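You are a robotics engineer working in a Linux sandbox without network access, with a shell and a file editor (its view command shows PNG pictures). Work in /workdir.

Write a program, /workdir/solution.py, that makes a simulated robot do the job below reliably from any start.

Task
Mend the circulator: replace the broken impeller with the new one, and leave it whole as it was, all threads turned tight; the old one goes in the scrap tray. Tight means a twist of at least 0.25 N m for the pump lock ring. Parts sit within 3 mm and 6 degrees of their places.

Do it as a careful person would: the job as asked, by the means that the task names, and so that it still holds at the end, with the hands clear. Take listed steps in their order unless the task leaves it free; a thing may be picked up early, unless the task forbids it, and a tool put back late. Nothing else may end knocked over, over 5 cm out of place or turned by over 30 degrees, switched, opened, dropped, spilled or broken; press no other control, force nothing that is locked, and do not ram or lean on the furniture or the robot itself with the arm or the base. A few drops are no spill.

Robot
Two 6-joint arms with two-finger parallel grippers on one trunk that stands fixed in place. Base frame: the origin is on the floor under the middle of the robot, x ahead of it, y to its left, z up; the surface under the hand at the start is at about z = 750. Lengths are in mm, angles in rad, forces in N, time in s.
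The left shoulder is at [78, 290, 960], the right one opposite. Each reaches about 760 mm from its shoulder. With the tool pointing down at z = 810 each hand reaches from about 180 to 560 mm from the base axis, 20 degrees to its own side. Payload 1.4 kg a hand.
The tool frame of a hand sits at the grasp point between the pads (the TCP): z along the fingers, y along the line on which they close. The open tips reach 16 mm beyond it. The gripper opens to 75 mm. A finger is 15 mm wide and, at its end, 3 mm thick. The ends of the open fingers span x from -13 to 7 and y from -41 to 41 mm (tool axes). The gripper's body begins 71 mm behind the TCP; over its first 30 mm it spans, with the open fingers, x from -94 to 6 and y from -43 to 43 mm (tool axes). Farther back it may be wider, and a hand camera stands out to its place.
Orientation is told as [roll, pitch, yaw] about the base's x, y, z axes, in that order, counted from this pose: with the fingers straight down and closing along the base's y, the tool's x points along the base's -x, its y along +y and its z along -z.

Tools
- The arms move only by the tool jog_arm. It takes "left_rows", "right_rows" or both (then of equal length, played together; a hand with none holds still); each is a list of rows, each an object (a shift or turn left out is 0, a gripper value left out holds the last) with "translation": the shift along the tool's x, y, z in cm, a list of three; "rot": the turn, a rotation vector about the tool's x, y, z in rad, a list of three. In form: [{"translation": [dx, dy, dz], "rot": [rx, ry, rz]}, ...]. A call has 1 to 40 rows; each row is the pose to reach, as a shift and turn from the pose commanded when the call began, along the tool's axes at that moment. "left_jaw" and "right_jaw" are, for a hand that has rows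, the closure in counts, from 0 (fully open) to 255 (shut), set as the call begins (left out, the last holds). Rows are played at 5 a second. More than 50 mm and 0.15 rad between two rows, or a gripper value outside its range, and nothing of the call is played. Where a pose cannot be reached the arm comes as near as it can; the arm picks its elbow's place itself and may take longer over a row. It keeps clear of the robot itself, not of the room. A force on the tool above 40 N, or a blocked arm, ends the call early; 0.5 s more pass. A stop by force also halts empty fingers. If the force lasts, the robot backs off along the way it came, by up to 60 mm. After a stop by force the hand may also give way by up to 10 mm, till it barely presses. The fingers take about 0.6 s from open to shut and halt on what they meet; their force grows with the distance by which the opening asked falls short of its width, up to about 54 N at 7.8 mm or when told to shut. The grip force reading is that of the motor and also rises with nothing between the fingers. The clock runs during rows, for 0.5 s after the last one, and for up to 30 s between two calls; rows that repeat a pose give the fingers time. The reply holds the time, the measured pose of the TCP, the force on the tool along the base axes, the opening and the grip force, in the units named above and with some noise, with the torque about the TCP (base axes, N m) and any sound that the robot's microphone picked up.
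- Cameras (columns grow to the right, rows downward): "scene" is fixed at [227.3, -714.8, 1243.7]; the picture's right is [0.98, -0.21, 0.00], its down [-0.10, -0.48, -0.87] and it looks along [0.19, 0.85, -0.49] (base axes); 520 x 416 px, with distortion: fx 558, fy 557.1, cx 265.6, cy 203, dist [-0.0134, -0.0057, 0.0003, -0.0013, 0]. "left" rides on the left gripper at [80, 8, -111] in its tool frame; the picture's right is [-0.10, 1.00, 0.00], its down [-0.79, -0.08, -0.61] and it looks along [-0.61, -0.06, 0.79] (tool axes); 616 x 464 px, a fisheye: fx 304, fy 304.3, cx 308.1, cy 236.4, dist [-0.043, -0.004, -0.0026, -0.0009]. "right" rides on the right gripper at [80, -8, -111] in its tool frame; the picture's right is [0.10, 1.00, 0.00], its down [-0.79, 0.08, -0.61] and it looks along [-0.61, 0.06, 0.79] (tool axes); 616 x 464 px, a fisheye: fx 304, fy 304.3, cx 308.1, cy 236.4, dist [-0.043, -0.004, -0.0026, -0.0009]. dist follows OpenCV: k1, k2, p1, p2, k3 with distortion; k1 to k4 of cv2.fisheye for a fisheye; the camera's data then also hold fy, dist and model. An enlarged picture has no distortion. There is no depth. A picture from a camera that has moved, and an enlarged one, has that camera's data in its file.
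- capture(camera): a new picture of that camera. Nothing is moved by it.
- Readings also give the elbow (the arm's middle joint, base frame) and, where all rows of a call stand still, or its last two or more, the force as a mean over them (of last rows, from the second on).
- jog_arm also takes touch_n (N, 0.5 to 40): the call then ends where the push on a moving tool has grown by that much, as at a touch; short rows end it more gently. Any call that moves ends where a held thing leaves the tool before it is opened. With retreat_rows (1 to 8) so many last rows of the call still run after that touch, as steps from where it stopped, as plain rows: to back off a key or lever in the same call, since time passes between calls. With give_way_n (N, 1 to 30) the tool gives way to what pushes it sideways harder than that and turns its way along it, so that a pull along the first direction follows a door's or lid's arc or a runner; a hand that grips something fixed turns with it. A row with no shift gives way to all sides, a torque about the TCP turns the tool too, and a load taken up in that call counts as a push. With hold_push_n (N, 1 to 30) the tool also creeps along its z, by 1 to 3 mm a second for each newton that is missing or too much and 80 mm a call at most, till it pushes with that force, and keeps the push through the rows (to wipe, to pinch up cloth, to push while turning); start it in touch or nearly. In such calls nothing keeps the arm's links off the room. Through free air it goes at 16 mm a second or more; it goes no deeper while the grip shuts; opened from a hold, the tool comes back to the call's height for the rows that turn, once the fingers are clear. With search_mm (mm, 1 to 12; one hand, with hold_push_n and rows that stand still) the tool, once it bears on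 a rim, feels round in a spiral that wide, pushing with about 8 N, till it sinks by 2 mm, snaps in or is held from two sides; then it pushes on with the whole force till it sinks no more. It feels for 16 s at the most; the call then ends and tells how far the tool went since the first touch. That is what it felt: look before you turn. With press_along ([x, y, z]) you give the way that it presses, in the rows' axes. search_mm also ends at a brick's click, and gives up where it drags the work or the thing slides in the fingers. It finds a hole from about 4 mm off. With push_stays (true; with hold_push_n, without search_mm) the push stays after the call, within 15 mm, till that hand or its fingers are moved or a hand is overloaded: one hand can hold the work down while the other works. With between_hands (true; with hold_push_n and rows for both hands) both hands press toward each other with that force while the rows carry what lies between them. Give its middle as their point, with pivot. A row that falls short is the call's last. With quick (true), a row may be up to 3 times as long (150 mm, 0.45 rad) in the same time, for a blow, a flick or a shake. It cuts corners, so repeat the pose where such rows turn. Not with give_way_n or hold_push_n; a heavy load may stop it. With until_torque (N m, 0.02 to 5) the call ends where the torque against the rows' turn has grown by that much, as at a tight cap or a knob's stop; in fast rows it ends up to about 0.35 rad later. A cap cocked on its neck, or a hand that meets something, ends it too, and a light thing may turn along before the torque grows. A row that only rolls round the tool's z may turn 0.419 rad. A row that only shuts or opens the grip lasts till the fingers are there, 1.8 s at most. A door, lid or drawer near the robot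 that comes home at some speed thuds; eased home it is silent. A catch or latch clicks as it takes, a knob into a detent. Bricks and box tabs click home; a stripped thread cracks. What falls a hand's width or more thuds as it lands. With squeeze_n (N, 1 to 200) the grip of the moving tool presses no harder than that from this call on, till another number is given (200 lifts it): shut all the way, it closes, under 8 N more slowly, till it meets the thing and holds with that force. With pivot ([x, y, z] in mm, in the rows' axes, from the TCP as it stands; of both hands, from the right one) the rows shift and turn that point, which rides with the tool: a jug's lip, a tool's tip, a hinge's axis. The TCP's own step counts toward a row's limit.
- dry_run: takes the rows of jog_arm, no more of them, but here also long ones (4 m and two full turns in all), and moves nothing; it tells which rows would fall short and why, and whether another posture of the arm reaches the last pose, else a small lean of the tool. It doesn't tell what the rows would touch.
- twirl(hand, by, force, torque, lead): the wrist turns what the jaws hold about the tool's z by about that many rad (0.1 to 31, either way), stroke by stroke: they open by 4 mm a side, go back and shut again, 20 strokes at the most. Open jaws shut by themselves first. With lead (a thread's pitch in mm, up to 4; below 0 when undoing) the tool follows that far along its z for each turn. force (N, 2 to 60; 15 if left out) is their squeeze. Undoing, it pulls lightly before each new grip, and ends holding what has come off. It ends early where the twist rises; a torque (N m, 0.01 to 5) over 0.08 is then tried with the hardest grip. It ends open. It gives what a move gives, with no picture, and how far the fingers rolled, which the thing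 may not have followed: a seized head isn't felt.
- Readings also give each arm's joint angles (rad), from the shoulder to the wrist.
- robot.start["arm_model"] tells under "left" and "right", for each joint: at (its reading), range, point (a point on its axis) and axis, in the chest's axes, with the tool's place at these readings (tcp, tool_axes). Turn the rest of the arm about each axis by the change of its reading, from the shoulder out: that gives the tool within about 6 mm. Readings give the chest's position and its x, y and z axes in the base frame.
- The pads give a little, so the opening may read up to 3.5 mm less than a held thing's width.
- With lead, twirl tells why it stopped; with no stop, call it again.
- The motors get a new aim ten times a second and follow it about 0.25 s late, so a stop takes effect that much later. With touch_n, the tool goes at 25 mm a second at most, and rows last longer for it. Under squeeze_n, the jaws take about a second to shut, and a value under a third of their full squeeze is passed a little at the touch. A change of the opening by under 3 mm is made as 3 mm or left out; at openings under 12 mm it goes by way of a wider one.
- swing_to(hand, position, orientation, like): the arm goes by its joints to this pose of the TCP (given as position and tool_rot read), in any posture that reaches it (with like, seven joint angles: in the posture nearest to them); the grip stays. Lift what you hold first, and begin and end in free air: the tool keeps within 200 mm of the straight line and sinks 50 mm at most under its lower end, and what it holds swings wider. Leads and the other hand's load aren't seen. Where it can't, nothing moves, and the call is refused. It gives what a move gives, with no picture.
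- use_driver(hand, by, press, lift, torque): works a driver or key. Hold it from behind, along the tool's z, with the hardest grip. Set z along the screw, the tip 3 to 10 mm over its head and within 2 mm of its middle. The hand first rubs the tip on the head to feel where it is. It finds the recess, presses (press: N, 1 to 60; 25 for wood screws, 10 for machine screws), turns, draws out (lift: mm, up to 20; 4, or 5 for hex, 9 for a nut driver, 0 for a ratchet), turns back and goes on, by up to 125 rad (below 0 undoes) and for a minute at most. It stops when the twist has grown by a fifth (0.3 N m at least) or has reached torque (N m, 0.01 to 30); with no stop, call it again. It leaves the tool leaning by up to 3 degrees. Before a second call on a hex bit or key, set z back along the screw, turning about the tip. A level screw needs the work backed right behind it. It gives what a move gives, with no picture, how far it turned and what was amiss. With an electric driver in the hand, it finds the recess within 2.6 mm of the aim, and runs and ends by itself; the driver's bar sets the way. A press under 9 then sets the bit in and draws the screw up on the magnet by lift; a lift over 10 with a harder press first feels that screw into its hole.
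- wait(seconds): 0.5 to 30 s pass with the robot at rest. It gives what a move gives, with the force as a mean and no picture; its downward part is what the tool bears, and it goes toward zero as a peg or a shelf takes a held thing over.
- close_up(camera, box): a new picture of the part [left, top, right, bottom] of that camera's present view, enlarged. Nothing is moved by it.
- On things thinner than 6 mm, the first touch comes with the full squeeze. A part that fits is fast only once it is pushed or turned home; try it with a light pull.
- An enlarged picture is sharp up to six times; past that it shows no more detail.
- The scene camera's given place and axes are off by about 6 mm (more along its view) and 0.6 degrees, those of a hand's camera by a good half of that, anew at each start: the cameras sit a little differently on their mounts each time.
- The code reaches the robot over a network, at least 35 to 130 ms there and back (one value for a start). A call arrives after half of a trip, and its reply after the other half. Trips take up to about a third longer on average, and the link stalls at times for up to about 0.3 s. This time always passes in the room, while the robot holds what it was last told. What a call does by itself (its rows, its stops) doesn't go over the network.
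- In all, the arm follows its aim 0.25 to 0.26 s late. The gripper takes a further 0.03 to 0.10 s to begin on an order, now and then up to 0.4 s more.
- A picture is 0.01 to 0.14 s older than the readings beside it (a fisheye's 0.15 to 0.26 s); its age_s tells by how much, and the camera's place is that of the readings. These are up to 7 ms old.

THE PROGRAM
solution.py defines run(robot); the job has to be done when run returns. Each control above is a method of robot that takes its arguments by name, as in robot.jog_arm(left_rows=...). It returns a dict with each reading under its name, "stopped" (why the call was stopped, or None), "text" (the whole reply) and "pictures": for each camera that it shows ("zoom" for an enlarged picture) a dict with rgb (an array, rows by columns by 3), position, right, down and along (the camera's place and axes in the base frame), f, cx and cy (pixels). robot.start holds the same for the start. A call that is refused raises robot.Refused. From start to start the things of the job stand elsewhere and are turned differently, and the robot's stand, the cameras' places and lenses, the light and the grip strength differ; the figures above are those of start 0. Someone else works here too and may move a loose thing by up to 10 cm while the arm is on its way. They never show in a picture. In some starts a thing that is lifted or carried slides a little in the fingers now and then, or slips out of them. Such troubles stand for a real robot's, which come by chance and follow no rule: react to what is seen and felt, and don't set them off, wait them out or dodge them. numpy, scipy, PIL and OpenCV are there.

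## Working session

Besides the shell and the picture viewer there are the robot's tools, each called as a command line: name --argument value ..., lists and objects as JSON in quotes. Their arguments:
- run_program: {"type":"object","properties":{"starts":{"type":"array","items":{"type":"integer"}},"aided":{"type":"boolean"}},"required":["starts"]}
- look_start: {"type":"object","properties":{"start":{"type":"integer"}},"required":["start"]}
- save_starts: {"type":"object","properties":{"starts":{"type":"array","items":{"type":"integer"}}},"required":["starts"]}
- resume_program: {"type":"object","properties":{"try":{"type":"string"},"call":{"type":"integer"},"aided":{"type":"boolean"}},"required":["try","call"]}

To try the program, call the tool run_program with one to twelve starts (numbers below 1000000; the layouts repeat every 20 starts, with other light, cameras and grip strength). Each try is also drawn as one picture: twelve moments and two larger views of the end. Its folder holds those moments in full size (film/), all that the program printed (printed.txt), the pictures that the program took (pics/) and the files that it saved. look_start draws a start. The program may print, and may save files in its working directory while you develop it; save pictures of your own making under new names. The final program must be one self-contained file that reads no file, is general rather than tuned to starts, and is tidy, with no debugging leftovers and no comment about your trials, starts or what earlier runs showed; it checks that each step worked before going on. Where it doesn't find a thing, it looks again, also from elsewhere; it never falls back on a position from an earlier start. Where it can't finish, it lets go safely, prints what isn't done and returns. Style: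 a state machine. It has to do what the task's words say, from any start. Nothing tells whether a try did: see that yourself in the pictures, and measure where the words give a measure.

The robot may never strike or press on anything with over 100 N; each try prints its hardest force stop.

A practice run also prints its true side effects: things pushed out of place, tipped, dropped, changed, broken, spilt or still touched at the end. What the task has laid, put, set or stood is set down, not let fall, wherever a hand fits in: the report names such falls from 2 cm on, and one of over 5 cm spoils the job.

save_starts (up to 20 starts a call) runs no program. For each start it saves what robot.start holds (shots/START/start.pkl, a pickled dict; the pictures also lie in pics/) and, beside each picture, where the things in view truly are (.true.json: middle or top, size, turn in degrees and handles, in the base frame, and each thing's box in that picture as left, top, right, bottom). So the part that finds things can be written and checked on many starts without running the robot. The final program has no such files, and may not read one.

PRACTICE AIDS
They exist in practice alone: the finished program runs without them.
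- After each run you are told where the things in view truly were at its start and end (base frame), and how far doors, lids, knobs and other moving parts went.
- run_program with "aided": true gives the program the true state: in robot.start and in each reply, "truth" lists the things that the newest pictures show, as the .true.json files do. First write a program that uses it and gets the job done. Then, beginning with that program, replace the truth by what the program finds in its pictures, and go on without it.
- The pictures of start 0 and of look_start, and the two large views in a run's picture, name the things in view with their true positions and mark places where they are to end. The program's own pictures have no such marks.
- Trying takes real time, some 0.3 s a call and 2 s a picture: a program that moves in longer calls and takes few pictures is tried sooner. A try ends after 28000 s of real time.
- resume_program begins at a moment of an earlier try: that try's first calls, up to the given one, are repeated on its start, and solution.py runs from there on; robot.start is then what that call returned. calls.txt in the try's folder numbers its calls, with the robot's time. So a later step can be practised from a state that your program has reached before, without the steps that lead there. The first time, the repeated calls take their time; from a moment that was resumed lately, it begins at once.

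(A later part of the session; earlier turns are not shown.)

```bash
cd /workdir && python3 /tmp/events.py 028 | head -60; grep -c "would meet" runs/028*/log.txt; cat dev/build.py; wc -l dev/p*.py
```

```text
===== 28_start100
   #177 SCRAP old impeller  moved broken [ 435. -186.  872.] [ 436. -188.  816.] tilt 1
   #183 SCRAP old impeller  moved broken [ 436. -188.  816.] [ 438. -188.  768.] tilt 0
   #424 TIGHTEN None call 4 twists [0.0, 0.19, 0.37, 0.47, 0.54, 0.7]
===== 28_start101
   #148 SCRAP old impeller  moved broken [411. -67. 870.] [417. -71. 817.] tilt 2
   #154 SCRAP old impeller  moved broken [417. -71. 817.] [423. -69. 768.] tilt 0
   #379 TIGHTEN None call 3 twists [0.0, 0.27, 0.34, 0.4, 0.61]
===== 28_start102
   #180 SCRAP old impeller  moved broken [ 395. -184.  871.] [ 397. -195.  815.] tilt 1
   #186 SCRAP old impeller  moved broken [ 397. -195.  815.] [ 398. -195.  768.] tilt 0
   #442 TIGHTEN None call 4 twists [0.0, 0.3, 0.41, 0.42, 0.51, 0.67]
===== 28_start103
   #148 SCRAP old impeller  moved broken [ 469. -190.  873.] [ 478. -194.  816.] tilt 2
   #154 SCRAP old impeller  moved broken [ 478. -194.  816.] [ 480. -195.  768.] tilt 0
   #242 TAKE lock ring call moved ring [ 362. -179.  758.] [ 346. -154.  758.] tilt 0
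   #242 TAKE lock ring call TROUBLE the lock ring has moved
   #376 TIGHTEN None call 3 twists [0.0, 0.19, 0.36, 0.45, 0.56]
===== 28_start104
   #157 SCRAP old impeller  moved broken [ 418. -188.  872.] [ 425. -191.  818.] tilt 2
   #163 SCRAP old impeller  moved broken [ 425. -191.  818.] [ 424. -192.  768.] tilt 0
   #384 TIGHTEN None call 3 twists [0.0, 0.2, 0.34, 0.41, 0.54, 0.68]
===== 28_start105
   #188 SCRAP old impeller  moved broken [ 379. -148.  875.] [ 380. -155.  819.] tilt 1
   #194 SCRAP old impeller  moved broken [ 380. -155.  819.] [ 384. -156.  768.] tilt 0
   #245 TAKE cover call 239 moved cover [341.  -8. 767.] [294.  63. 767.] tilt 0
   #245 TAKE cover call 239 TROUBLE the cover is not where it was
   #483 TIGHTEN None call 4 twists [0.0, 0.23, 0.35, 0.41, 0.52, 0.62]
===== 28_start106
   #157 SCRAP old impeller  moved broken [ 311. -177.  873.] [ 316. -186.  817.] tilt 2
   #163 SCRAP old impeller  moved broken [ 316. -186.  817.] [ 316. -190.  768.] tilt 0
   #189 FIT new impeller ca slide [ 2.7  0.6 -3.1]
   #194 FIT new impeller ca slide [-2.7 -0.6  2.9]
   #399 TIGHTEN None call 3 twists [0.0, 0.26, 0.41, 0.37, 0.7]
===== 28_start107
   #146 SCRAP old impeller  moved broken [400. -79. 875.] [402. -86. 820.] tilt 1
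   #152 SCRAP old impeller  moved broken [402. -86. 820.] [404. -86. 768.] tilt 0
   #360 TIGHTEN None call 3 twists [0.0, 0.25, 0.38, 0.49, 0.58]
===== 28_start108
   #157 SCRAP old impeller  moved broken [ 474. -192.  872.] [ 469. -191.  812.] tilt 1
   #163 SCRAP old impeller  moved broken [ 469. -191.  812.] [ 473. -189.  768.] tilt 0
   #391 TIGHTEN None call 3 twists [0.0, 0.22, 0.45, 0.44, 0.49, 0.6]
===== 28_start109
   #171 SCRAP old impeller  moved broken [ 368. -224.  868.] [ 369. -228.  815.] tilt 1
   #177 SCRAP old impeller  moved broken [ 369. -228.  815.] [ 371. -229.  768.] tilt 0
   #223 TAKE cover call 217 moved cover [323.  58. 767.] [306. 119. 767.] tilt 0
   #223 TAKE cover call 217 TROUBLE the cover has moved
   #450 TIGHTEN None call 4 twists [0.0, 0.29, 0.38, 0.55]
===== 28_start110
   #148 SCRAP old impeller  moved broken [357. -92. 871.] [358. -98. 818.] tilt 1
   #154 SCRAP old impeller  moved broken [358. -98. 818.] [359. -98. 768.] tilt 0
   #363 TIGHTEN None call 3 twists [0.0, 0.15, 0.41, 0.54, 0.55]
===== 28_start111
   #167 SCRAP old impeller  moved broken [ 431. -183.  870.] [ 439. -191.  817.] tilt 2
   #173 SCRAP old impeller  moved broken [ 439. -191.  817.] [ 438. -193.  768.] tilt 0
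   #392 TIGHTEN None call 3 twists [0.0, 0.21, 0.3, 0.42, 0.53, 0.59]
runs/028_start100/log.txt:0
runs/028_start101/log.txt:0
runs/028_start102/log.txt:0
runs/028_start103/log.txt:0
runs/028_start104/log.txt:0
runs/028_start105/log.txt:0
runs/028_start106/log.txt:0
runs/028_start107/log.txt:0
runs/028_start108/log.txt:0
runs/028_start109/log.txt:0
runs/028_start110/log.txt:0
runs/028_start111/log.txt:0
import sys,glob,re
# usage: build.py [final] [extra files]
final='final' in sys.argv
files=sorted(glob.glob('/workdir/dev/p[1-9]_*.py'))
if not final: files=['/workdir/dev/p0_dev.py']+files+[a for a in sys.argv[1:] if a.endswith('.py')]
text='\n\n\n'.join(open(f).read().strip('\n') for f in files)+'\n'
if final: text=''.join(l for l in text.splitlines(True) if not l.rstrip().endswith('# dev'))
open('/workdir/solution.py','w').write(text)
compile(text,'solution.py','exec');print(len(text.splitlines()),'lines')
   49 dev/p0_dev.py
   87 dev/p1_geometry.py
  139 dev/p2_solids.py
  148 dev/p3_view.py
  104 dev/p4_models.py
  159 dev/p5_hand.py
  253 dev/p6_bench.py
   74 dev/p7_planner.py
  445 dev/p8_job.py
 1458 total
```

```bash
cd /workdir && python3 dev/build.py final && wc -l solution.py && sed -n 1,480p solution.py
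```

```text
1406 lines
1406 solution.py
"""Replaces the circulator's impeller.

The arms' readings are only good to some millimetres and degrees, so every grasp and every
insertion is aimed by fitting outlines of the known parts to pictures from the hand's camera.
Lengths are in mm and angles in rad; a pose is a 4 x 4 matrix.
"""
from collections import Counter
from dataclasses import dataclass
from enum import Enum
from operator import itemgetter

import cv2
import numpy as np
from scipy.spatial.transform import Rotation

UP = np.array([0.0, 0.0, 1.0])
TOOL_DOWN = np.diag([-1.0, 1.0, -1.0])
first = itemgetter(0)


# ---------------------------------------------------------------- geometry

def rotation(vector):
    return cv2.Rodrigues(np.asarray(vector, float))[0]


def rotvec(matrix):
    return Rotation.from_matrix(matrix).as_rotvec()


def frame(position=(0, 0, 0), axes=None):
    pose = np.eye(4)
    pose[:3, 3] = position
    if axes is not None:
        pose[:3, :3] = axes
    return pose


def rigid(pose):
    """The pose without the rounding errors that its axes have gathered."""
    return frame(pose[:3, 3], rotation(rotvec(pose[:3, :3])))


def inverse(pose):
    return frame(-pose[:3, :3].T @ pose[:3, 3], pose[:3, :3].T)


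def apply(pose, points):
    return np.asarray(points, float) @ pose[:3, :3].T + pose[:3, 3]


def norm(vector):
    return np.linalg.norm(vector, axis=-1)


def unit(vector):
    vector = np.asarray(vector, float)
    return vector / np.maximum(norm(vector), 1e-9)[..., None]


def wrap(angle):
    return (angle + np.pi) % (2 * np.pi) - np.pi


def angle_between(a, b):
    return np.arctan2(norm(np.cross(a, b)), np.dot(a, b))


def aligning(a, b):
    """The smallest rotation that takes direction a to direction b."""
    return rotation(unit(np.cross(a, b)) * angle_between(a, b))


def turned(pose, turn, point):
    """The pose after a rotation about a point."""
    return frame(point - turn @ point, turn) @ pose


def raised(pose, height):
    return frame(height * UP) @ pose


def tool_axes(yaw, lean=0.0):
    """Fingers down, leaning away from the camera's side about the line on which they close."""
    return rotation([0, 0, yaw]) @ rotation([0, -lean, 0]) @ TOOL_DOWN


# ---------------------------------------------------------------- solids and their outlines

LIGHT, DARK, BLUE, RED, YELLOW, ANY = range(6)


def marks(points, tangents, outwards, colour, play=0.2):
    """Outline points as rows: place, tangent, the side on which the colour ends, colour, how far off it may be."""
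    columns = [np.broadcast_to(part, points.shape) for part in (points, tangents, outwards)]
    return np.column_stack(columns + [np.full((len(points), 2), (colour, play))])


def segment(start, end, outward, colour, spacing=2.0, play=0.2):
    start, end = np.asarray(start, float), np.asarray(end, float)
    count = max(1, int(norm(end - start) / spacing))
    share = (np.arange(count)[:, None] + 0.5) / count
    return marks(start + share * (end - start), unit(end - start), outward, colour, play)


def span_within(start, way, low, high):
    """The part of the rays start + t * way that lies between two bounds."""
    way = np.where(np.abs(way) < 1e-9, 1e-9, way)
    at_low, at_high = (low - start) / way, (high - start) / way
    return np.minimum(at_low, at_high), np.maximum(at_low, at_high)


@dataclass
class Box:
    """play is how far off its lower and its upper edges may be."""
    low: tuple
    high: tuple
    colour: int = None
    bevel: float = 0.0
    play: tuple = (0.3, 0.3)

    def outline(self, eye):
        bounds = np.array([np.add(self.low, self.bevel), np.subtract(self.high, self.bevel)])
        axes, rows = np.eye(3), []
        for along in range(3):
            u, v = (along + 1) % 3, (along + 2) % 3
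            for i, j in ((0, 0), (0, 1), (1, 0), (1, 1)):
                start, end = bounds.copy()
                start[u] = end[u] = bounds[i, u]
                start[v] = end[v] = bounds[j, v]
                faces = np.array([(2 * i - 1) * axes[u], (2 * j - 1) * axes[v]])
                if np.prod(faces @ (eye - start)) < 0 and end[along] - start[along] > 2:
                    outward = unit(np.cross(axes[along], eye - start))
                    outward *= np.sign(outward @ faces.sum(0))
                    rows.append(segment(start + self.bevel * outward, end + self.bevel * outward,
                                        outward, self.colour, play=self.play[int(start[2] > bounds[0, 2])]))
        return np.vstack(rows)

    def hides(self, points, eye):
        inset = 0.2 + 0.4 * self.bevel
        enter, leave = span_within(points, eye - points, np.add(self.low, inset), np.subtract(self.high, inset))
        return np.maximum(enter.max(1), 0) < np.minimum(leave.min(1), 1)


@dataclass
class Tube:
    """A hollow or solid cylinder about z; walls are those that are drawn: 1 outer, -1 inner."""
    inner: float
    outer: float
    bottom: float
    top: float
    colour: int = None
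    walls: tuple = (1,)
    creases: bool = False

    def outline(self, eye):
        rows = []
        for side in self.walls:
            radius = self.outer if side > 0 else self.inner
            angles = np.linspace(0, 2 * np.pi, int(3 * radius) + 20, endpoint=False)
            radial = np.column_stack([np.cos(angles), np.sin(angles), 0 * angles])
            for height, end in ((self.top, 1), (self.bottom, -1)):
                points = radius * radial + height * UP
                wall_seen = side * ((eye - points) * radial).sum(1) > 0
                end_seen = end * (eye[2] - height) > 0
                rim = marks(points, np.cross(UP, radial), side * radial + end * UP, self.colour)
                rows.append(rim[wall_seen != end_seen])
                if self.creases and end_seen:
                    rim[:, 9] = ANY
                    rows.append(rim[wall_seen])
        if 1 in self.walls and norm(eye[:2]) > self.outer and self.top - self.bottom > 4:
            for side in (1, -1):
                angle = np.arctan2(eye[1], eye[0]) + side * np.arccos(self.outer / norm(eye[:2]))
                foot = self.outer * np.array([np.cos(angle), np.sin(angle), 0])
                rows.append(segment(foot + self.bottom * UP, foot + self.top * UP, foot, self.colour))
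        return np.vstack(rows)

    def hides(self, points, eye):
        way = eye - points
        enter, leave = span_within(points[:, 2], way[:, 2], self.bottom + 0.1, self.top - 0.1)
        enter, leave = np.maximum(enter, 0), np.minimum(leave, 1)
        closest = -(points[:, :2] * way[:, :2]).sum(1) / np.maximum((way[:, :2] ** 2).sum(1), 1e-9)
        shares = np.stack([enter, leave, np.clip(closest, enter, leave)])
        radii = norm(points[:, :2] + shares[..., None] * way[:, :2])
        return (enter < leave) & (radii[2] < self.outer - 0.1) & (radii[:2].max(0) > self.inner + 0.1)


@dataclass
class Wedge:
    """A convex solid: the points p with normals @ p <= offsets."""
    normals: np.ndarray
    offsets: np.ndarray
    colour: int = None

    def hides(self, points, eye):
        enter, leave = span_within(points @ self.normals.T, (eye - points) @ self.normals.T, -1e6, self.offsets)
        return np.maximum(enter.max(1), 0) < np.minimum(leave.min(1), 1)


@dataclass
class Lines:
    """Marks that lie on a surface and hide nothing."""
    rows: np.ndarray
    colour: int = ANY

    def outline(self, eye):
        return self.rows

    def hides(self, points, eye):
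        return np.zeros(len(points), bool)


def hidden(points, groups):
    """Which points, in the camera's frame, lie behind the groups, each a list of solids with its pose."""
    behind = np.zeros(len(points), bool)
    for solids, pose in groups:
        local, eye = apply(inverse(pose), points), inverse(pose)[:3, 3]
        behind |= np.any([solid.hides(local, eye) for solid in solids], axis=0)
    return behind


def visible_outline(solids, pose, others):
    """The outline of solids at a pose in the camera's frame, less what they or the others hide."""
    eye = inverse(pose)[:3, 3]
    rows = np.vstack([solid.outline(eye) for solid in solids if solid.colour is not None])
    return rows[~hidden(apply(pose, rows[:, :3]), [(solids, pose), *others])]


# ---------------------------------------------------------------- pictures

TABLE = 750.0
CELL = 4.0
REACH = 610
SHADOW_DOUBT = 0.07
GRID = np.moveaxis(np.mgrid[140:680:CELL, -420:460:CELL, 0:1], 0, -1)[:, :, 0]


@dataclass
class Fit:
    """A pose with the share and the number of outline points that the picture bears out."""
    pose: np.ndarray
    share: float
    count: int


class View:
    """One picture with its camera model. Poses given to its methods are in the camera's frame."""

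    def __init__(self, picture):
        self.rgb = picture['rgb'].astype(np.float32)
        axes = np.stack([picture['right'], picture['down'], picture['along']], 1)
        self.pose = frame(picture['position'], Rotation.from_matrix(axes).as_matrix())
        self.focal = np.array([picture['f'], picture.get('fy', picture['f'])])
        self.centre = np.array([picture['cx'], picture['cy']])
        self.size = np.array(self.rgb.shape[1::-1])
        self.fisheye = picture.get('model') == 'fisheye'
        self.dist = np.array(picture.get('dist', [0]), float)
        self.slopes = {}

    def project(self, points):
        points = np.asarray(points, float)
        if self.fisheye:
            radius = np.maximum(norm(points[..., :2]), 1e-9)
            angle = np.minimum(np.arctan2(radius, points[..., 2]), 1.5)
            bent = angle * np.polyval(np.r_[self.dist[::-1], 1], angle ** 2)
            plane = points[..., :2] * (bent / radius)[..., None]
        else:
            plane = points[..., :2] / np.maximum(points[..., 2:], 1e-3)
        return plane * self.focal + self.centre

    def shows(self, pixels, margin=3):
        inside = ((pixels > margin) & (pixels < self.size - 1 - margin)).all(-1)
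        return inside & (norm((pixels - self.centre) / self.focal) < 0.97) if self.fisheye else inside

    @staticmethod
    def sample(image, pixels):
        pixels = pixels.astype(np.float32)
        return cv2.remap(image, pixels[..., 0], pixels[..., 1], cv2.INTER_LINEAR, borderMode=cv2.BORDER_REPLICATE)

    @staticmethod
    def channels(rgb):
        """How much of each outline colour there is, scaled so that 1 is a clear difference."""
        red, green, blue = np.moveaxis(rgb, -1, 0)
        level = (red + green + blue) / 3 + 15
        light = 5 * np.log(level)
        return np.stack([light, -light, 5 * (blue - red) / level, 5 * (red - green) / level,
                         12 * (green - blue) / level, 3 * light], -1)

    def trace(self, rows, pose):
        """Pixels of the outline points that lie in the picture, with their outward normals."""
        rows = rows[self.shows(self.project(apply(pose, rows[:, :3])))]
        pixels = self.project(apply(pose, rows[:, :3]))
        along, outward = (self.project(apply(pose, rows[:, :3] + 0.05 * rows[:, k:k + 3])) - pixels for k in (3, 6))
        normals = unit(along[:, ::-1] * [1, -1])
        return rows, pixels, normals * np.sign((normals * outward).sum(1))[:, None]

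    def from_above(self, camera, height):
        """The colours on the grid at this height, and which of its cells are in the picture."""
        pixels = self.project(apply(inverse(camera), GRID + height * UP))
        return self.channels(self.sample(cv2.GaussianBlur(self.rgb, (0, 0), 1.2), pixels)), self.shows(pixels)

    def agreement(self, rows, pixels, normals, blur):
        """Mean support, from 0 to 1, of the picture for outline points at these pixels."""
        if blur not in self.slopes:
            smooth = self.channels(cv2.GaussianBlur(self.rgb, (0, 0), blur))
            self.slopes[blur] = np.stack(np.gradient(smooth, axis=(1, 0)), -1) * 2.5 * blur
        column, row = np.moveaxis(np.clip(np.round(pixels), 0, self.size - 1).astype(int), -1, 0)
        colours = rows[:, 9].astype(int)
        slope = self.slopes[blur][row, column, colours]
        drop = -(slope * normals).sum(-1)
        drop = np.where(colours == ANY, np.abs(drop), np.maximum(drop, 0))
        return ((drop / np.hypot(norm(slope), 0.6)) ** 3).mean(-1)

    def shifted(self, solids, pose, others, reach, least=20):
        """Slides the outline across the line of sight by up to reach and returns the best score and pose."""
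        rows, pixels, normals = self.trace(visible_outline(solids, pose, others), pose)
        if len(rows) < least:
            return 0.0, pose
        middle = apply(pose, rows[:, :3].mean(0))
        across = unit(np.cross(np.eye(3)[:2], middle))
        gain = (self.project(middle + 0.1 * across) - self.project(middle)).T / 0.1
        span = reach * norm(gain).max()
        step = max(1.5, np.round(span / 16))
        steps = np.arange(-(span // step) - 1, span // step + 2) * step
        shifts = np.stack(np.meshgrid(steps, steps), -1).reshape(-1, 1, 2)
        pick = slice(None, None, max(1, len(rows) // 120))
        scores = self.agreement(rows[pick], pixels[pick] + shifts, normals[pick], step)
        moved = middle + np.linalg.solve(gain, shifts[scores.argmax(), 0]) @ across
        return scores.max(), frame(unit(moved) * norm(middle) - middle) @ pose

    def edges(self, rows, pixels, normals, reach):
        """Offsets along the normals at which edges of the right colour lie, and their strengths."""
        offsets = np.arange(-reach - 2, reach + 2.1, 0.5)
        strips = self.sample(cv2.GaussianBlur(self.rgb, (0, 0), 0.8), pixels[:, None] + offsets[:, None] * normals[:, None])
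        colours = rows[:, 9].astype(int)
        values = self.channels(strips)[np.arange(len(rows)), :, colours]
        drop = values[:, :-8] - values[:, 8:]
        drop = np.where(colours[:, None] == ANY, np.abs(drop), drop)
        steep = norm(strips[:, 5:-1] - strips[:, 1:-5])
        before, here, after = steep[:, :-2], steep[:, 1:-1], steep[:, 2:]
        peak = (here >= before) & (here > after) & (drop > 0.5)
        fine = 0.25 * (before - after) / np.minimum(before - 2 * here + after, -1e-6)
        return offsets[4:-4] + np.where(peak, fine, 0), peak * np.tanh(drop / 2)

    def fit(self, solids, pose, others, slack, reach=8):
        """Refines a pose on the picture's edges; slack is how far (mm, rad) the guess may be off."""
        guess, scale = pose, np.repeat(slack, 6 // len(slack))
        sharpness = 0.7 if self.fisheye else 1.0
        for width in np.geomspace(reach, 2 * sharpness, 5):
            rows, pixels, normals = self.trace(visible_outline(solids, pose, others), pose)
            if len(rows) < 20:
                return Fit(guess, 0.0, 0)
            tolerance = np.hypot(sharpness, rows[:, 10] * self.focal[0] / norm(apply(pose, rows[:, :3])))
            offsets, strength = self.edges(rows, pixels, normals, np.ceil(1.5 * max(width, tolerance.max())))
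            if width > 2.5 * sharpness:
                strength[rows[:, 9] == DARK] *= SHADOW_DOUBT
            for sigma in np.geomspace(width, width / 3, 4):
                sigma = np.maximum(sigma, 0.7 * tolerance)
                now = self.project(apply(pose, rows[:, :3]))
                misses = offsets - ((now - pixels) * normals).sum(1)[:, None]
                support = strength * np.exp(-0.5 * (misses / sigma[:, None]) ** 2)
                best = np.arange(len(rows)), support.argmax(1)
                miss, weight = misses[best], 0.3 * support[best] / np.maximum(sigma / 2, tolerance / 2) ** 2
                probes = [pose @ frame(step[:3], rotation(step[3:])) for step in np.diag(scale) * 1e-4]
                jacobian = np.stack([((self.project(apply(probe, rows[:, :3])) - now) * normals).sum(1) / 1e-4
                                     for probe in probes], 1)
                back = inverse(pose) @ guess
                information = jacobian.T @ (weight[:, None] * jacobian) + np.eye(6)
                pull = np.r_[back[:3, 3], cv2.Rodrigues(back[:3, :3])[0][:, 0]] / scale
                step = scale * np.linalg.solve(information, jacobian.T @ (weight * miss) + pull)
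                pose = pose @ frame(step[:3], rotation(step[3:]))
        matched = (np.abs(miss) < tolerance) & (weight > 0)
        return Fit(rigid(pose), matched.mean(), matched.sum())


# ---------------------------------------------------------------- the things

PITCH = 2.5 / (2 * np.pi)
THREAD = 7.6
PAD = np.array([-1.0, 0.0, 10.0])


def label_lines(half_width, near, far, height):
    long_sides = [segment((-half_width, y, height), (half_width, y, height), (0, side, 0), LIGHT)
                  for y, side in ((near, -1), (far, 1))]
    ends = [segment((side * half_width, near, height), (side * half_width, far, height), (side, 0, 0), LIGHT, 0.7)
            for side in (-1, 1)]
    return Lines(np.vstack(long_sides + ends))


def finger_lines(gap):
    """The outline of the fingers as the hand's camera sees it, in the tool's frame."""
    edges = [((5, 0, 15.7), (-5.7, 0, 15.85), (0, 0, 1), 0.7), ((-5.7, 0, 15.85), (-18.6, 0, 1.7), (-1, 0, 1), 1),
             ((5, 0.4, 15.55), (5, 2, 15.55), (0, 0, 1), 0.3), ((6, 2.16, 14), (6, 7.2, -13.7), (0, 1, 0), 1.5),
             ((6, 7.2, -13.7), (6, 24.7, -54.5), (0, 1, 0), 3)]
    inner = np.array([0, gap / 2, 0])
    return [Lines(np.vstack([segment((start + inner) * flip, (end + inner) * flip, outward * flip, DARK, spacing)
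                             for start, end, outward, spacing in edges
                             for flip in (np.ones(3), np.array([1, -1, 1]))]))]


def gripper_solids(gap):
    normals = np.array([(0, -1, 0), (1, 0, 0), (0, 0, 1), (-0.738, 0, 0.675), (0, 1, 0.32), (0, 0, -1)])
    offsets = np.array([0.6 - gap / 2, 8, 17, 16, gap / 2 + 8.6, 75])
    return [Wedge(normals, offsets), Wedge(normals * [1, -1, 1], offsets), Box((-100, -75, -250), (12, 75, -55))]


def standing(position, axis=UP):
    return frame(position, aligning(UP, axis))


@dataclass(eq=False)
class Thing:
    """Its solids stand on the plane z = 0 of its pose, which is None until it has been seen.

    proof is how many points of its outline a picture has to bear out at the least.
    A large thing has a beacon, a patch by which to spot it: its colour, its place on the thing and its radius.
    """
    name: str
    solids: list
    size: tuple
    proof: int
    beacon: tuple = None
    pose: np.ndarray = None

    def corners(self):
        return apply(self.pose, np.mgrid[-0.5:1, -0.5:1, 0:2].reshape(3, -1).T * self.size)


@dataclass(eq=False)
class Part(Thing):
    """A round part of the pump.

    seat and entry are its foot's heights over the table when it is home and when it first meets the pump;
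    hold is the height over its foot at which the pads take it, width the gap that they then read.
    """
    seat: float = 0.0
    entry: float = 0.0
    hold: float = 0.0
    width: float = 0.0
    opening: float = 0.0
    squeeze: float = 0.0

    def grasp(self, lean):
        """Its pose in the frame of a tool that holds it with this lean."""
        return frame(PAD) @ inverse(frame(self.hold * UP, tool_axes(0, lean)))


def make_pump():
    solids = [Box((-75, -55, 2.5), (75, 55, 12.1), DARK, 1, (1.2, 0.3)), label_lines(40.2, -51.6, -37.4, 12.1),
              Box((-26, -34.1, 12), (14.1, -24, 34), RED, 1.6), Box((-26, 24, 12), (14.1, 34.1, 34), RED, 1.6),
              Box((-55.2, -27, 12), (-29.3, 27, 45.8), YELLOW, 3.8), Box((-32, -25, 12), (22, 25, 36)),
              Box((20, -20, 56), (66, -2, 72)), Tube(0, 17, 36, 58), Tube(0, 25.5, 57, 62),
              Tube(21.5, 25.5, 57, 80), Tube(21.5, 26.45, 70, 77.3, DARK)]
    return Thing('pump', solids, (150, 110, 84), 280, (YELLOW, (-42, 0, 38), 18))


def make_tray():
    solids = [Box((-69, -54, 0), (69, 54, 28), RED, 3, (2.5, 1.2))]
    return Thing('scrap tray', solids, (140, 110, 28), 140, (RED, (0, 0, 16), 55))


def make_ring():
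    solids = [Tube(27, 30, 0, 15.2, BLUE), Tube(20, 28, 13.1, 16.4, BLUE, (-1,))]
    return Part('lock ring', solids, (60, 60, 16.4), 70,
                seat=70.5, entry=84.5, hold=11.5, width=58.4, opening=75, squeeze=200)


def make_cover():
    solids = [Tube(10, 21, 0, 6), Tube(10, 25.9, 5.85, 8.9, ANY, creases=True), Tube(10, 13.6, 8, 32),
              Tube(9.95, 12.7, 32, 34), Tube(9.95, 12.7, 33.95, 34, ANY, (1, -1))]
    return Part('cover', solids, (52, 52, 34), 100,
                seat=74, entry=80, hold=22, width=26, opening=50, squeeze=35)


def make_impeller(name):
    solids = [Tube(0, 19.5, 0.8, 2.5, ANY, creases=True), Tube(0, 7, 2.5, 26.8), Tube(0, 7, 26.75, 26.8, ANY),
              Tube(0, 5.8, 26.8, 28), Tube(0, 5.8, 28, 28.05, ANY)]
    return Part(name, solids, (39, 39, 28), 40, seat=64.4, entry=84, hold=21, width=12.8, opening=26, squeeze=35)
```

```bash
cd /workdir && sed -n 480,900p solution.py
```

```text
# ---------------------------------------------------------------- the hands

WRIST = np.array([-44.0, 0.0, -166.5])
FULL_OPENING = 75.0
STIFFNESS = 0.7


class Trouble(Exception):
    """A step did not go as it should."""


class Hand:
    """An arm with its gripper and camera. Its poses are true ones: the readings with their error taken out."""

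    def __init__(self, robot, side):
        self.robot, self.side, self.reply = robot, side, robot.start
        self.forget()
        self.lens = View(robot.start['pictures'][side])
        self.mount = self.given_mount = inverse(self.reading) @ self.lens.pose
        self.given_mounts = [self.given_mount]
        self.held = self.grasp = None
        self.calibrated = False
        chest = frame(robot.start['chest position'], np.transpose(robot.start['chest axes']))
        joints = apply(chest, robot.start['arm_model'][side]['point'])
        self.base = np.r_[joints[0, :2], joints[1, 2]]
        self.rest = self.posture(250, 330, 980, 0, 0.1)

    def posture(self, x, y, z, yaw, lean):
        """A pose given for the left hand, mirrored for the right one."""
        side = np.sign(self.base[1])
        return frame((x, side * y, z), tool_axes(side * yaw, lean))

    def sense(self, name):
        return self.reply[f'{self.side}_{name}']

    @property
    def reading(self):
        return frame(self.sense('position'), Rotation.from_euler('xyz', self.sense('tool_rot')).as_matrix() @ TOOL_DOWN)

    @property
    def pose(self):
        return self.corrected(self.reading)

    @property
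    def gap(self):
        return self.sense('finger_gap')

    def holds(self):
        return abs(self.gap - self.held.width) < 4

    def corrected(self, reading):
        return frame(reading[:3, 3] + self.offset, self.twist @ reading[:3, :3])

    def uncorrected(self, pose):
        return frame(pose[:3, 3] - self.offset, self.twist.T @ pose[:3, :3])

    def reading_at(self, view):
        return view.pose @ inverse(self.given_mount)

    def forget(self):
        self.offset, self.twist, self.anchored = np.zeros(3), np.eye(3), False

    def learn(self, view, camera):
        """Takes camera as the true pose from which the view was taken."""
        reading, pose = self.reading_at(view), rigid(camera @ inverse(self.mount))
        self.twist, self.offset = pose[:3, :3] @ reading[:3, :3].T, (pose - reading)[:3, 3]
        self.anchored = True

    def camera(self, view):
        return self.corrected(self.reading_at(view)) @ self.mount

    def leeway(self, pose):
        """How far (rad) the joints are from their nearest stop with the tool at this pose."""
        reading = self.uncorrected(pose)
        wrist = apply(reading, WRIST) - self.base
        outward = unit(wrist * [1, 1, 0])
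        pitch = np.arctan2(reading[:3, 2] @ outward, -reading[2, 2])
        out, up = norm(wrist[:2]) - 20 - 74 * np.sin(pitch), wrist[2] + 74 * np.cos(pitch)
        span = np.hypot(out, up)
        cosine = (span ** 2 + 252.2 ** 2 - 264 ** 2) / (2 * span * 252.2)
        if abs(cosine) >= 1:
            return -1.0
        flex = np.pi / 2 - 0.24 + np.arctan2(up, out) - np.arccos(cosine) - pitch
        roll = angle_between(-reading[:3, 0], outward * np.cos(pitch) + UP * np.sin(pitch))
        return min(1.536 - abs(flex), 2.06 - roll, np.arccos(cosine) - 0.1)

    def jog(self, poses, gap=None, **options):
        """Plays the poses as rows and tells whether they were stopped early."""
        steps = [inverse(self.reading) @ self.uncorrected(pose) for pose in poses]
        options[self.side + '_rows'] = [
            {'translation': (step[:3, 3] / 10).tolist(), 'rot': rotvec(step[:3, :3]).tolist()} for step in steps]
        if gap is not None:
            options[self.side + '_jaw'] = int(round(255 * (1 - min(gap / FULL_OPENING, 1))))
        self.reply = self.robot.jog_arm(**options)
        return bool(self.reply['stopped'])

    def play(self, poses, **options):
        poses = poses + poses[-1:]
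        return any(self.jog(poses[row:row + 40], **options) for row in range(0, len(poses), 40))

    def move(self, *targets, stride=25.0, **options):
        """Goes along straight lines through the targets; tells whether it was stopped early."""
        poses = [self.pose]
        for target in targets:
            start = poses[-1]
            shift, turn = target[:3, 3] - start[:3, 3], rotvec(target[:3, :3] @ start[:3, :3].T)
            count = int(max(norm(shift) / stride, norm(turn) / 0.13)) + 1
            poses += [frame(start[:3, 3] + share * shift, rotation(share * turn) @ start[:3, :3])
                      for share in np.arange(1, count + 1) / count]
        return self.play(poses[1:], **options)

    def settle(self, target, tolerance=0.7, tries=4):
        """Moves again and again until the arm's lag is made good."""
        for _ in range(tries):
            miss = inverse(self.pose) @ target
            if norm(miss[:3, 3]) < tolerance and norm(rotvec(miss[:3, :3])) < 0.015 * tolerance:
                break
            self.move(target)

    def feel_in(self):
        """Presses down on what the load rests on, and feels round for where it sinks."""
        self.jog([self.pose] * 2, hold_push_n=8, search_mm=2.5, press_along=(-self.pose[2, :3]).tolist())

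    def relax(self):
        """Gives way until the hand hardly presses any more."""
        for _ in range(4):
            force = np.array(self.sense('wrist_force'))
            if norm(force) < 3:
                break
            self.move(frame(force / STIFFNESS) @ self.pose)

    def set_gap(self, gap, squeeze=200):
        self.jog([self.pose] * 3, gap, squeeze_n=squeeze)

    def picture(self, points=None):
        """The camera's whole view, or the part of it around these points enlarged."""
        if points is None:
            reply = self.robot.capture(camera=self.side)
        else:
            pixels = self.lens.project(apply(inverse(self.pose @ self.mount), points))
            half = np.clip(np.ptp(pixels, axis=0).max() / 2 + 12, 52, 170)
            middle = np.clip((pixels.min(0) + pixels.max(0)) / 2, half, self.lens.size - half)
            reply = self.robot.close_up(camera=self.side, box=[int(edge) for edge in (*(middle - half), *(middle + half))])
        view = View(reply['pictures'][self.side if points is None else 'zoom'])
        self.given_mounts.append(inverse(self.reading) @ view.pose)
        self.given_mount = rigid(np.median(self.given_mounts, axis=0))
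        return view

    def calibrate(self, view):
        """Finds how the camera sits on the gripper from the outline of the open fingers."""
        lines = finger_lines(self.gap)
        guesses = [frame((0, 0, depth)) @ inverse(self.given_mount) for depth in range(-12, 13, 3)]
        _, guess = max((view.shifted(lines, guess, (), 14) for guess in guesses), key=first)
        fit = view.fit(lines, guess, (), (5, 0.002), 4)
        if fit.share > 0.7:
            self.mount, self.calibrated = inverse(fit.pose), True


# ---------------------------------------------------------------- what is known of the bench

FULL_PROOF = 120
CERTAIN, LIKELY = 0.6, 0.4


class Bench:
    """Keeps track of the things on the table, by the hands' pictures. The pump anchors all poses."""

    def __init__(self):
        self.pump, self.tray = make_pump(), make_tray()
        self.ring, self.cover = make_ring(), make_cover()
        self.old, self.new = make_impeller('old impeller'), make_impeller('new impeller')
        self.parts = [self.ring, self.cover, self.old, self.new]
        self.things = [self.pump, self.tray] + self.parts
        self.fitted = [self.old, self.cover, self.ring]
        self.fallen = set()
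        self.tight = True
        self.bare = np.zeros(GRID.shape[:2], bool)

    def seat(self, part, height=0.0):
        return frame(self.pump.pose[:3, 3] + (part.seat + height) * UP)

    def astray(self, part):
        """How far the part is from its seat: sideways, upward and in tilt."""
        miss = part.pose[:3, 3] - self.seat(part)[:3, 3]
        return norm(miss[:2]), miss[2], angle_between(part.pose[:3, 2], UP)

    def near_seat(self, part, pose):
        return norm((pose - self.seat(part, 10))[:3, 3]) < 20

    def in_order(self):
        """Whether all that is on the pump belongs there, and sits as it should."""
        for part, proper in zip(self.fitted, (self.new, self.cover, self.ring)):
            aside, above, tilt = self.astray(part)
            seated = aside < 2.5 and tilt < 0.07 and above < 2 + THREAD * (part is self.ring)
            if part is not proper or part in self.fallen or not seated:
                return False
        return True

    def wanted(self):
        """The part that goes on the pump next, if one does."""
        return (self.new, self.cover, self.ring, None)[len(self.fitted)] if self.in_order() else None

    def lose(self, thing):
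        if thing in self.fitted:
            self.fitted.remove(thing)
        if thing is not self.pump:
            thing.pose = None

    def lost(self):
        return [thing for thing in self.things if thing.pose is None]

    def others(self, part):
        return [other for other in self.parts if other is not part and other.pose is not None]

    def scrapped(self):
        if self.old.pose is None or self.tray.pose is None or self.old in self.fallen:
            return False
        return (np.abs(apply(inverse(self.tray.pose), self.old.pose[:3, 3])) < (62, 47, 30)).all()

    def undone(self):
        faults = [f'the {part.name} is not fitted' for part in (self.new, self.cover, self.ring) if part not in self.fitted]
        faults += ['the lock ring is not tight'] * (not self.tight)
        faults += ['the old impeller is not in the scrap tray'] * (not self.scrapped())
        return ', '.join(faults) or 'the work is not inspected'

    def tray_floor(self):
        return frame(apply(self.tray.pose, 4 * UP))

    def top(self):
        return TABLE + max([self.pump.size[2]] + [part.seat + part.size[2] for part in self.fitted])

    def on_pump(self, part, pump):
        """Where a fitted part is if the pump has this pose."""
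        return raised(pump, part.seat) if self.pump.pose is None else pump @ inverse(self.pump.pose) @ part.pose

    def screens(self, hand, view, thing=None, pose=None):
        """What may hide a thing at this pose: solids with their poses, all in the camera's frame."""
        to_camera = inverse(hand.camera(view))
        groups = [(gripper_solids(hand.gap), inverse(hand.mount))]
        for other in self.things:
            if other is thing or other is self.tray:
                continue
            if other is hand.held:
                groups.append((other.solids, inverse(hand.mount) @ hand.grasp))
            elif other in self.fitted and thing is self.pump:
                groups.append((other.solids, pose @ self.on_pump(other, np.eye(4))))
            elif other.pose is not None:
                groups.append((other.solids, to_camera @ other.pose))
        return groups

    def match(self, hand, view, thing, guesses, reach, slack, least=CERTAIN):
        """The best fit of a thing near the guesses, which are poses in the camera's frame."""
        proof = thing.proof if thing is hand.held or thing in self.fitted else max(thing.proof, FULL_PROOF)

        def screens(pose):
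            return self.screens(hand, view, thing, pose)

        def refined(pose):
            fit = view.fit(thing.solids, pose, screens(pose), slack)
            if 0.4 < fit.share < 0.85:
                fit = view.fit(thing.solids, fit.pose, screens(fit.pose), slack)
            return fit.share * min(fit.count / proof, 1) * self.plausible(hand, view, thing, fit), fit

        rough = [view.shifted(thing.solids, guess, screens(guess), reach, 0.6 * proof) for guess in guesses]
        best = sorted(rough, key=first, reverse=True)[:5 + len(rough) // 16]
        merit, fit = max((refined(pose) for _, pose in best), key=first, default=(0, None))
        return fit if merit > least else None

    def plausible(self, hand, view, thing, fit):
        """Whether the thing can be where the fit has it, unlike its likenesses on the leaflet."""
        pose = self.placed(hand, view, thing, fit)
        if thing is hand.held:
            return True
        if thing in self.fitted and self.near_seat(thing, pose):
            return not self.on_shaft(thing, pose) or norm((pose - self.pump.pose)[:2, 3]) < 2.5
        if thing in self.parts and any(norm((other.pose - pose)[:3, 3]) < 25 for other in self.others(thing)):
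            return False
        doubt = 1 if hand.anchored else 2
        tilt = 0.3 if thing in self.parts else 0.13 * doubt
        return (abs(pose[2, 3] - TABLE - 4) < 20 * doubt and angle_between(pose[:3, 2], UP) < tilt
                and (thing is self.pump or pose[0, 3] < self.pump.pose[0, 3] + 170))

    def on_shaft(self, thing, pose):
        return thing in (self.old, self.new) and self.near_seat(thing, pose) and pose[2, 3] < TABLE + thing.entry - 6

    def placed(self, hand, view, thing, fit):
        """The fit's pose in the room.

        An impeller in the housing shows too little to tell its distance, so it is slid along the line of sight.
        """
        pose = hand.camera(view) @ fit.pose
        if thing in self.fitted and self.on_shaft(thing, pose):
            sight = unit((pose - hand.camera(view))[:3, 3])
            slide = (self.pump.pose - pose)[:2, 3] @ sight[:2] / (sight[:2] @ sight[:2])
            return frame(np.clip(slide, -9, 9) * sight) @ pose
        return pose

    def note(self, hand, view, thing, fit):
        pose = self.placed(hand, view, thing, fit)
        if thing is self.pump:
            self.anchor(hand, view, pose)
        elif thing is self.tray:
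            thing.pose = pose
        else:
            thing.pose = standing(pose[:3, 3], pose[:3, 2])
            if thing is hand.held:
                hand.grasp = hand.mount @ fit.pose
            elif thing in self.fitted and not self.near_seat(thing, pose):
                self.fitted.remove(thing)

    def anchor(self, hand, view, seen):
        """Corrects the hand's readings by where the pump is seen, unless it is the pump that has moved."""
        camera, pump = hand.camera(view), self.pump
        level = turned(seen, aligning(seen[:3, 2], UP), (camera @ inverse(hand.mount))[:3, 3])
        level[2, 3] = TABLE
        if pump.pose is None or hand.anchored and (norm((level - pump.pose)[:3, 3]) > 20
                                                   or angle_between(level[:3, 0], pump.pose[:3, 0]) > 0.12):
            self.place_pump(level)
        hand.learn(view, pump.pose @ inverse(seen) @ camera)

    def place_pump(self, pump):
        for part in self.fitted:
            pose = self.on_pump(part, pump)
            part.pose = standing(pose[:3, 3], pose[:3, 2])
        self.pump.pose = pump

    def register(self, views):
        """Shifts and turns the pump so that both hands, by their views of it, are about where they are read."""
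        read = np.array([hand.reading_at(view)[:3, 3] for hand, view in views.items()]) * [1, 1, 0]
        seen = read + np.array([hand.offset for hand in views]) * [1, 1, 0]
        turn = aligning(seen[1] - seen[0], read[1] - read[0])
        change = frame(read.mean(0) - turn @ seen.mean(0), turn)
        self.place_pump(change @ self.pump.pose)
        for hand, view in views.items():
            hand.learn(view, change @ hand.camera(view))

    def track(self, hand, view, thing):
        """Looks for a thing where it is expected; tells whether it is there."""
        for reach in (5, 20):
            if thing is hand.held:
                guesses = [inverse(hand.mount) @ hand.grasp @ frame(reach * slide * UP, rotation([0, reach * swing, 0]))
                           for slide in (-0.6, 0, 0.6) for swing in (-0.012, 0, 0.012)]
                slack = (3, 3, 3, 0.001, 0.03, 0.001)
            else:
                guess, slack = inverse(hand.camera(view)) @ thing.pose, (reach, 0.06)
                depths = (-0.8, 0, 0.8) if thing in self.parts else (0,)
                guesses = [frame(reach * depth * unit(guess[:3, 3])) @ guess for depth in depths]
            fit = self.match(hand, view, thing, guesses, reach, slack)
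            if fit:
                self.note(hand, view, thing, fit)
                return True
        return False

    def places(self, camera, view, thing):
        """The poses at which to try a thing: wherever its beacon shows, or else all over the table."""
        if thing.beacon is None:
            shown = view.from_above(camera, TABLE)[1] & (GRID[..., 0] < self.pump.pose[0, 3] + 170)
            return [frame(place + (TABLE + 4) * UP) for place in GRID[::6, ::6][shown[::6, ::6]] if norm(place) < REACH]
        colour, patch, radius = thing.beacon
        tones, shown = view.from_above(camera, TABLE + patch[2])
        shown &= norm(GRID) < REACH
        tone = np.maximum(tones[..., colour], np.median(tones[shown, colour]) - 1)
        blobs = cv2.GaussianBlur(tone, (0, 0), 0.5 * radius / CELL) - cv2.GaussianBlur(tone, (0, 0), radius / CELL)
        peaks = shown & (blobs == cv2.dilate(blobs, np.ones((9, 9))))
        return [frame(place + (TABLE + patch[2]) * UP, rotation(yaw * UP)) @ frame(-np.array(patch))
                for place in GRID[peaks][np.argsort(-blobs[peaks])[:7]] for yaw in np.arange(0, 2 * np.pi, np.pi / 14)]

    def spot(self, hand, view, thing, least=CERTAIN):
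        """Looks for a thing all over the table; tells whether it was found."""
        camera = hand.camera(view)
        guesses = [inverse(camera) @ place for place in self.places(camera, view, thing)]
        fit = self.match(hand, view, thing, guesses, 14, (10, 0.05) if hand.anchored else (30, 0.1), least)
        if fit:
            self.note(hand, view, thing, fit)
        return bool(fit)

    def find(self, hand, view, thing):
        return self.track(hand, view, thing) or thing is not hand.held and self.spot(hand, view, thing)

    def map_table(self, hand, view):
        """Notes which cells of the grid show nothing but the table's top."""
        camera = hand.camera(view)
        tones, shown = view.from_above(camera, TABLE)
        points = apply(inverse(camera), GRID.reshape(-1, 3) + TABLE * UP)
        seen = shown & ~hidden(points, self.screens(hand, view)).reshape(shown.shape)
        seen = cv2.erode(seen.astype(np.uint8), np.ones((5, 5))) > 0
        if seen.sum() < 200:
            return
        light = tones[..., LIGHT]
        table = np.median(tones[seen & (light >= np.percentile(light[seen], 70))], axis=0)
        change = tones - table
        smooth = np.hypot(*np.gradient(light)) < 0.3
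        plain = smooth & (change[..., LIGHT] > -3.5) & (np.abs(change[..., [BLUE, RED]]).max(-1) < 0.6)
        self.bare = np.where(seen, plain, self.bare)

    def room(self, part):
        """For each cell, how far the bare table reaches around it, leaving out the part itself."""
        _, labels = cv2.connectedComponents(self.bare.astype(np.uint8), connectivity=4)
        beside_pump = self.bare & (norm(GRID[..., :2] - self.pump.pose[:2, 3]) < 130)
        room = CELL * cv2.distanceTransform(np.pad(np.isin(labels, labels[beside_pump]), 1).astype(np.uint8),
                                            cv2.DIST_L2, 5)[1:-1, 1:-1]
        for other in self.others(part):
            room = np.minimum(room, norm(GRID[..., :2] - other.pose[:2, 3]) - other.size[0] / 2)
        return room

    def room_at(self, part, place):
        return self.room(part).flat[norm(GRID[..., :2] - place[:2, 3]).argmin()]


# ---------------------------------------------------------------- how to hold and where to put

LEANS = (0.1, 0.2, 0.3, 0.4, 0.5)
YAWS = np.linspace(-1.3, 1.3, 27)
HULL = np.array([(x, y, -71) for x in (-94, -45, 6) for y in (-43, 0, 43)]
                + [(x, y, -90) for x in (55, 105) for y in (-25, 25)])
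STAND_EDGE = (172, 838)
EASY = 0.3
AMPLE = 45
```

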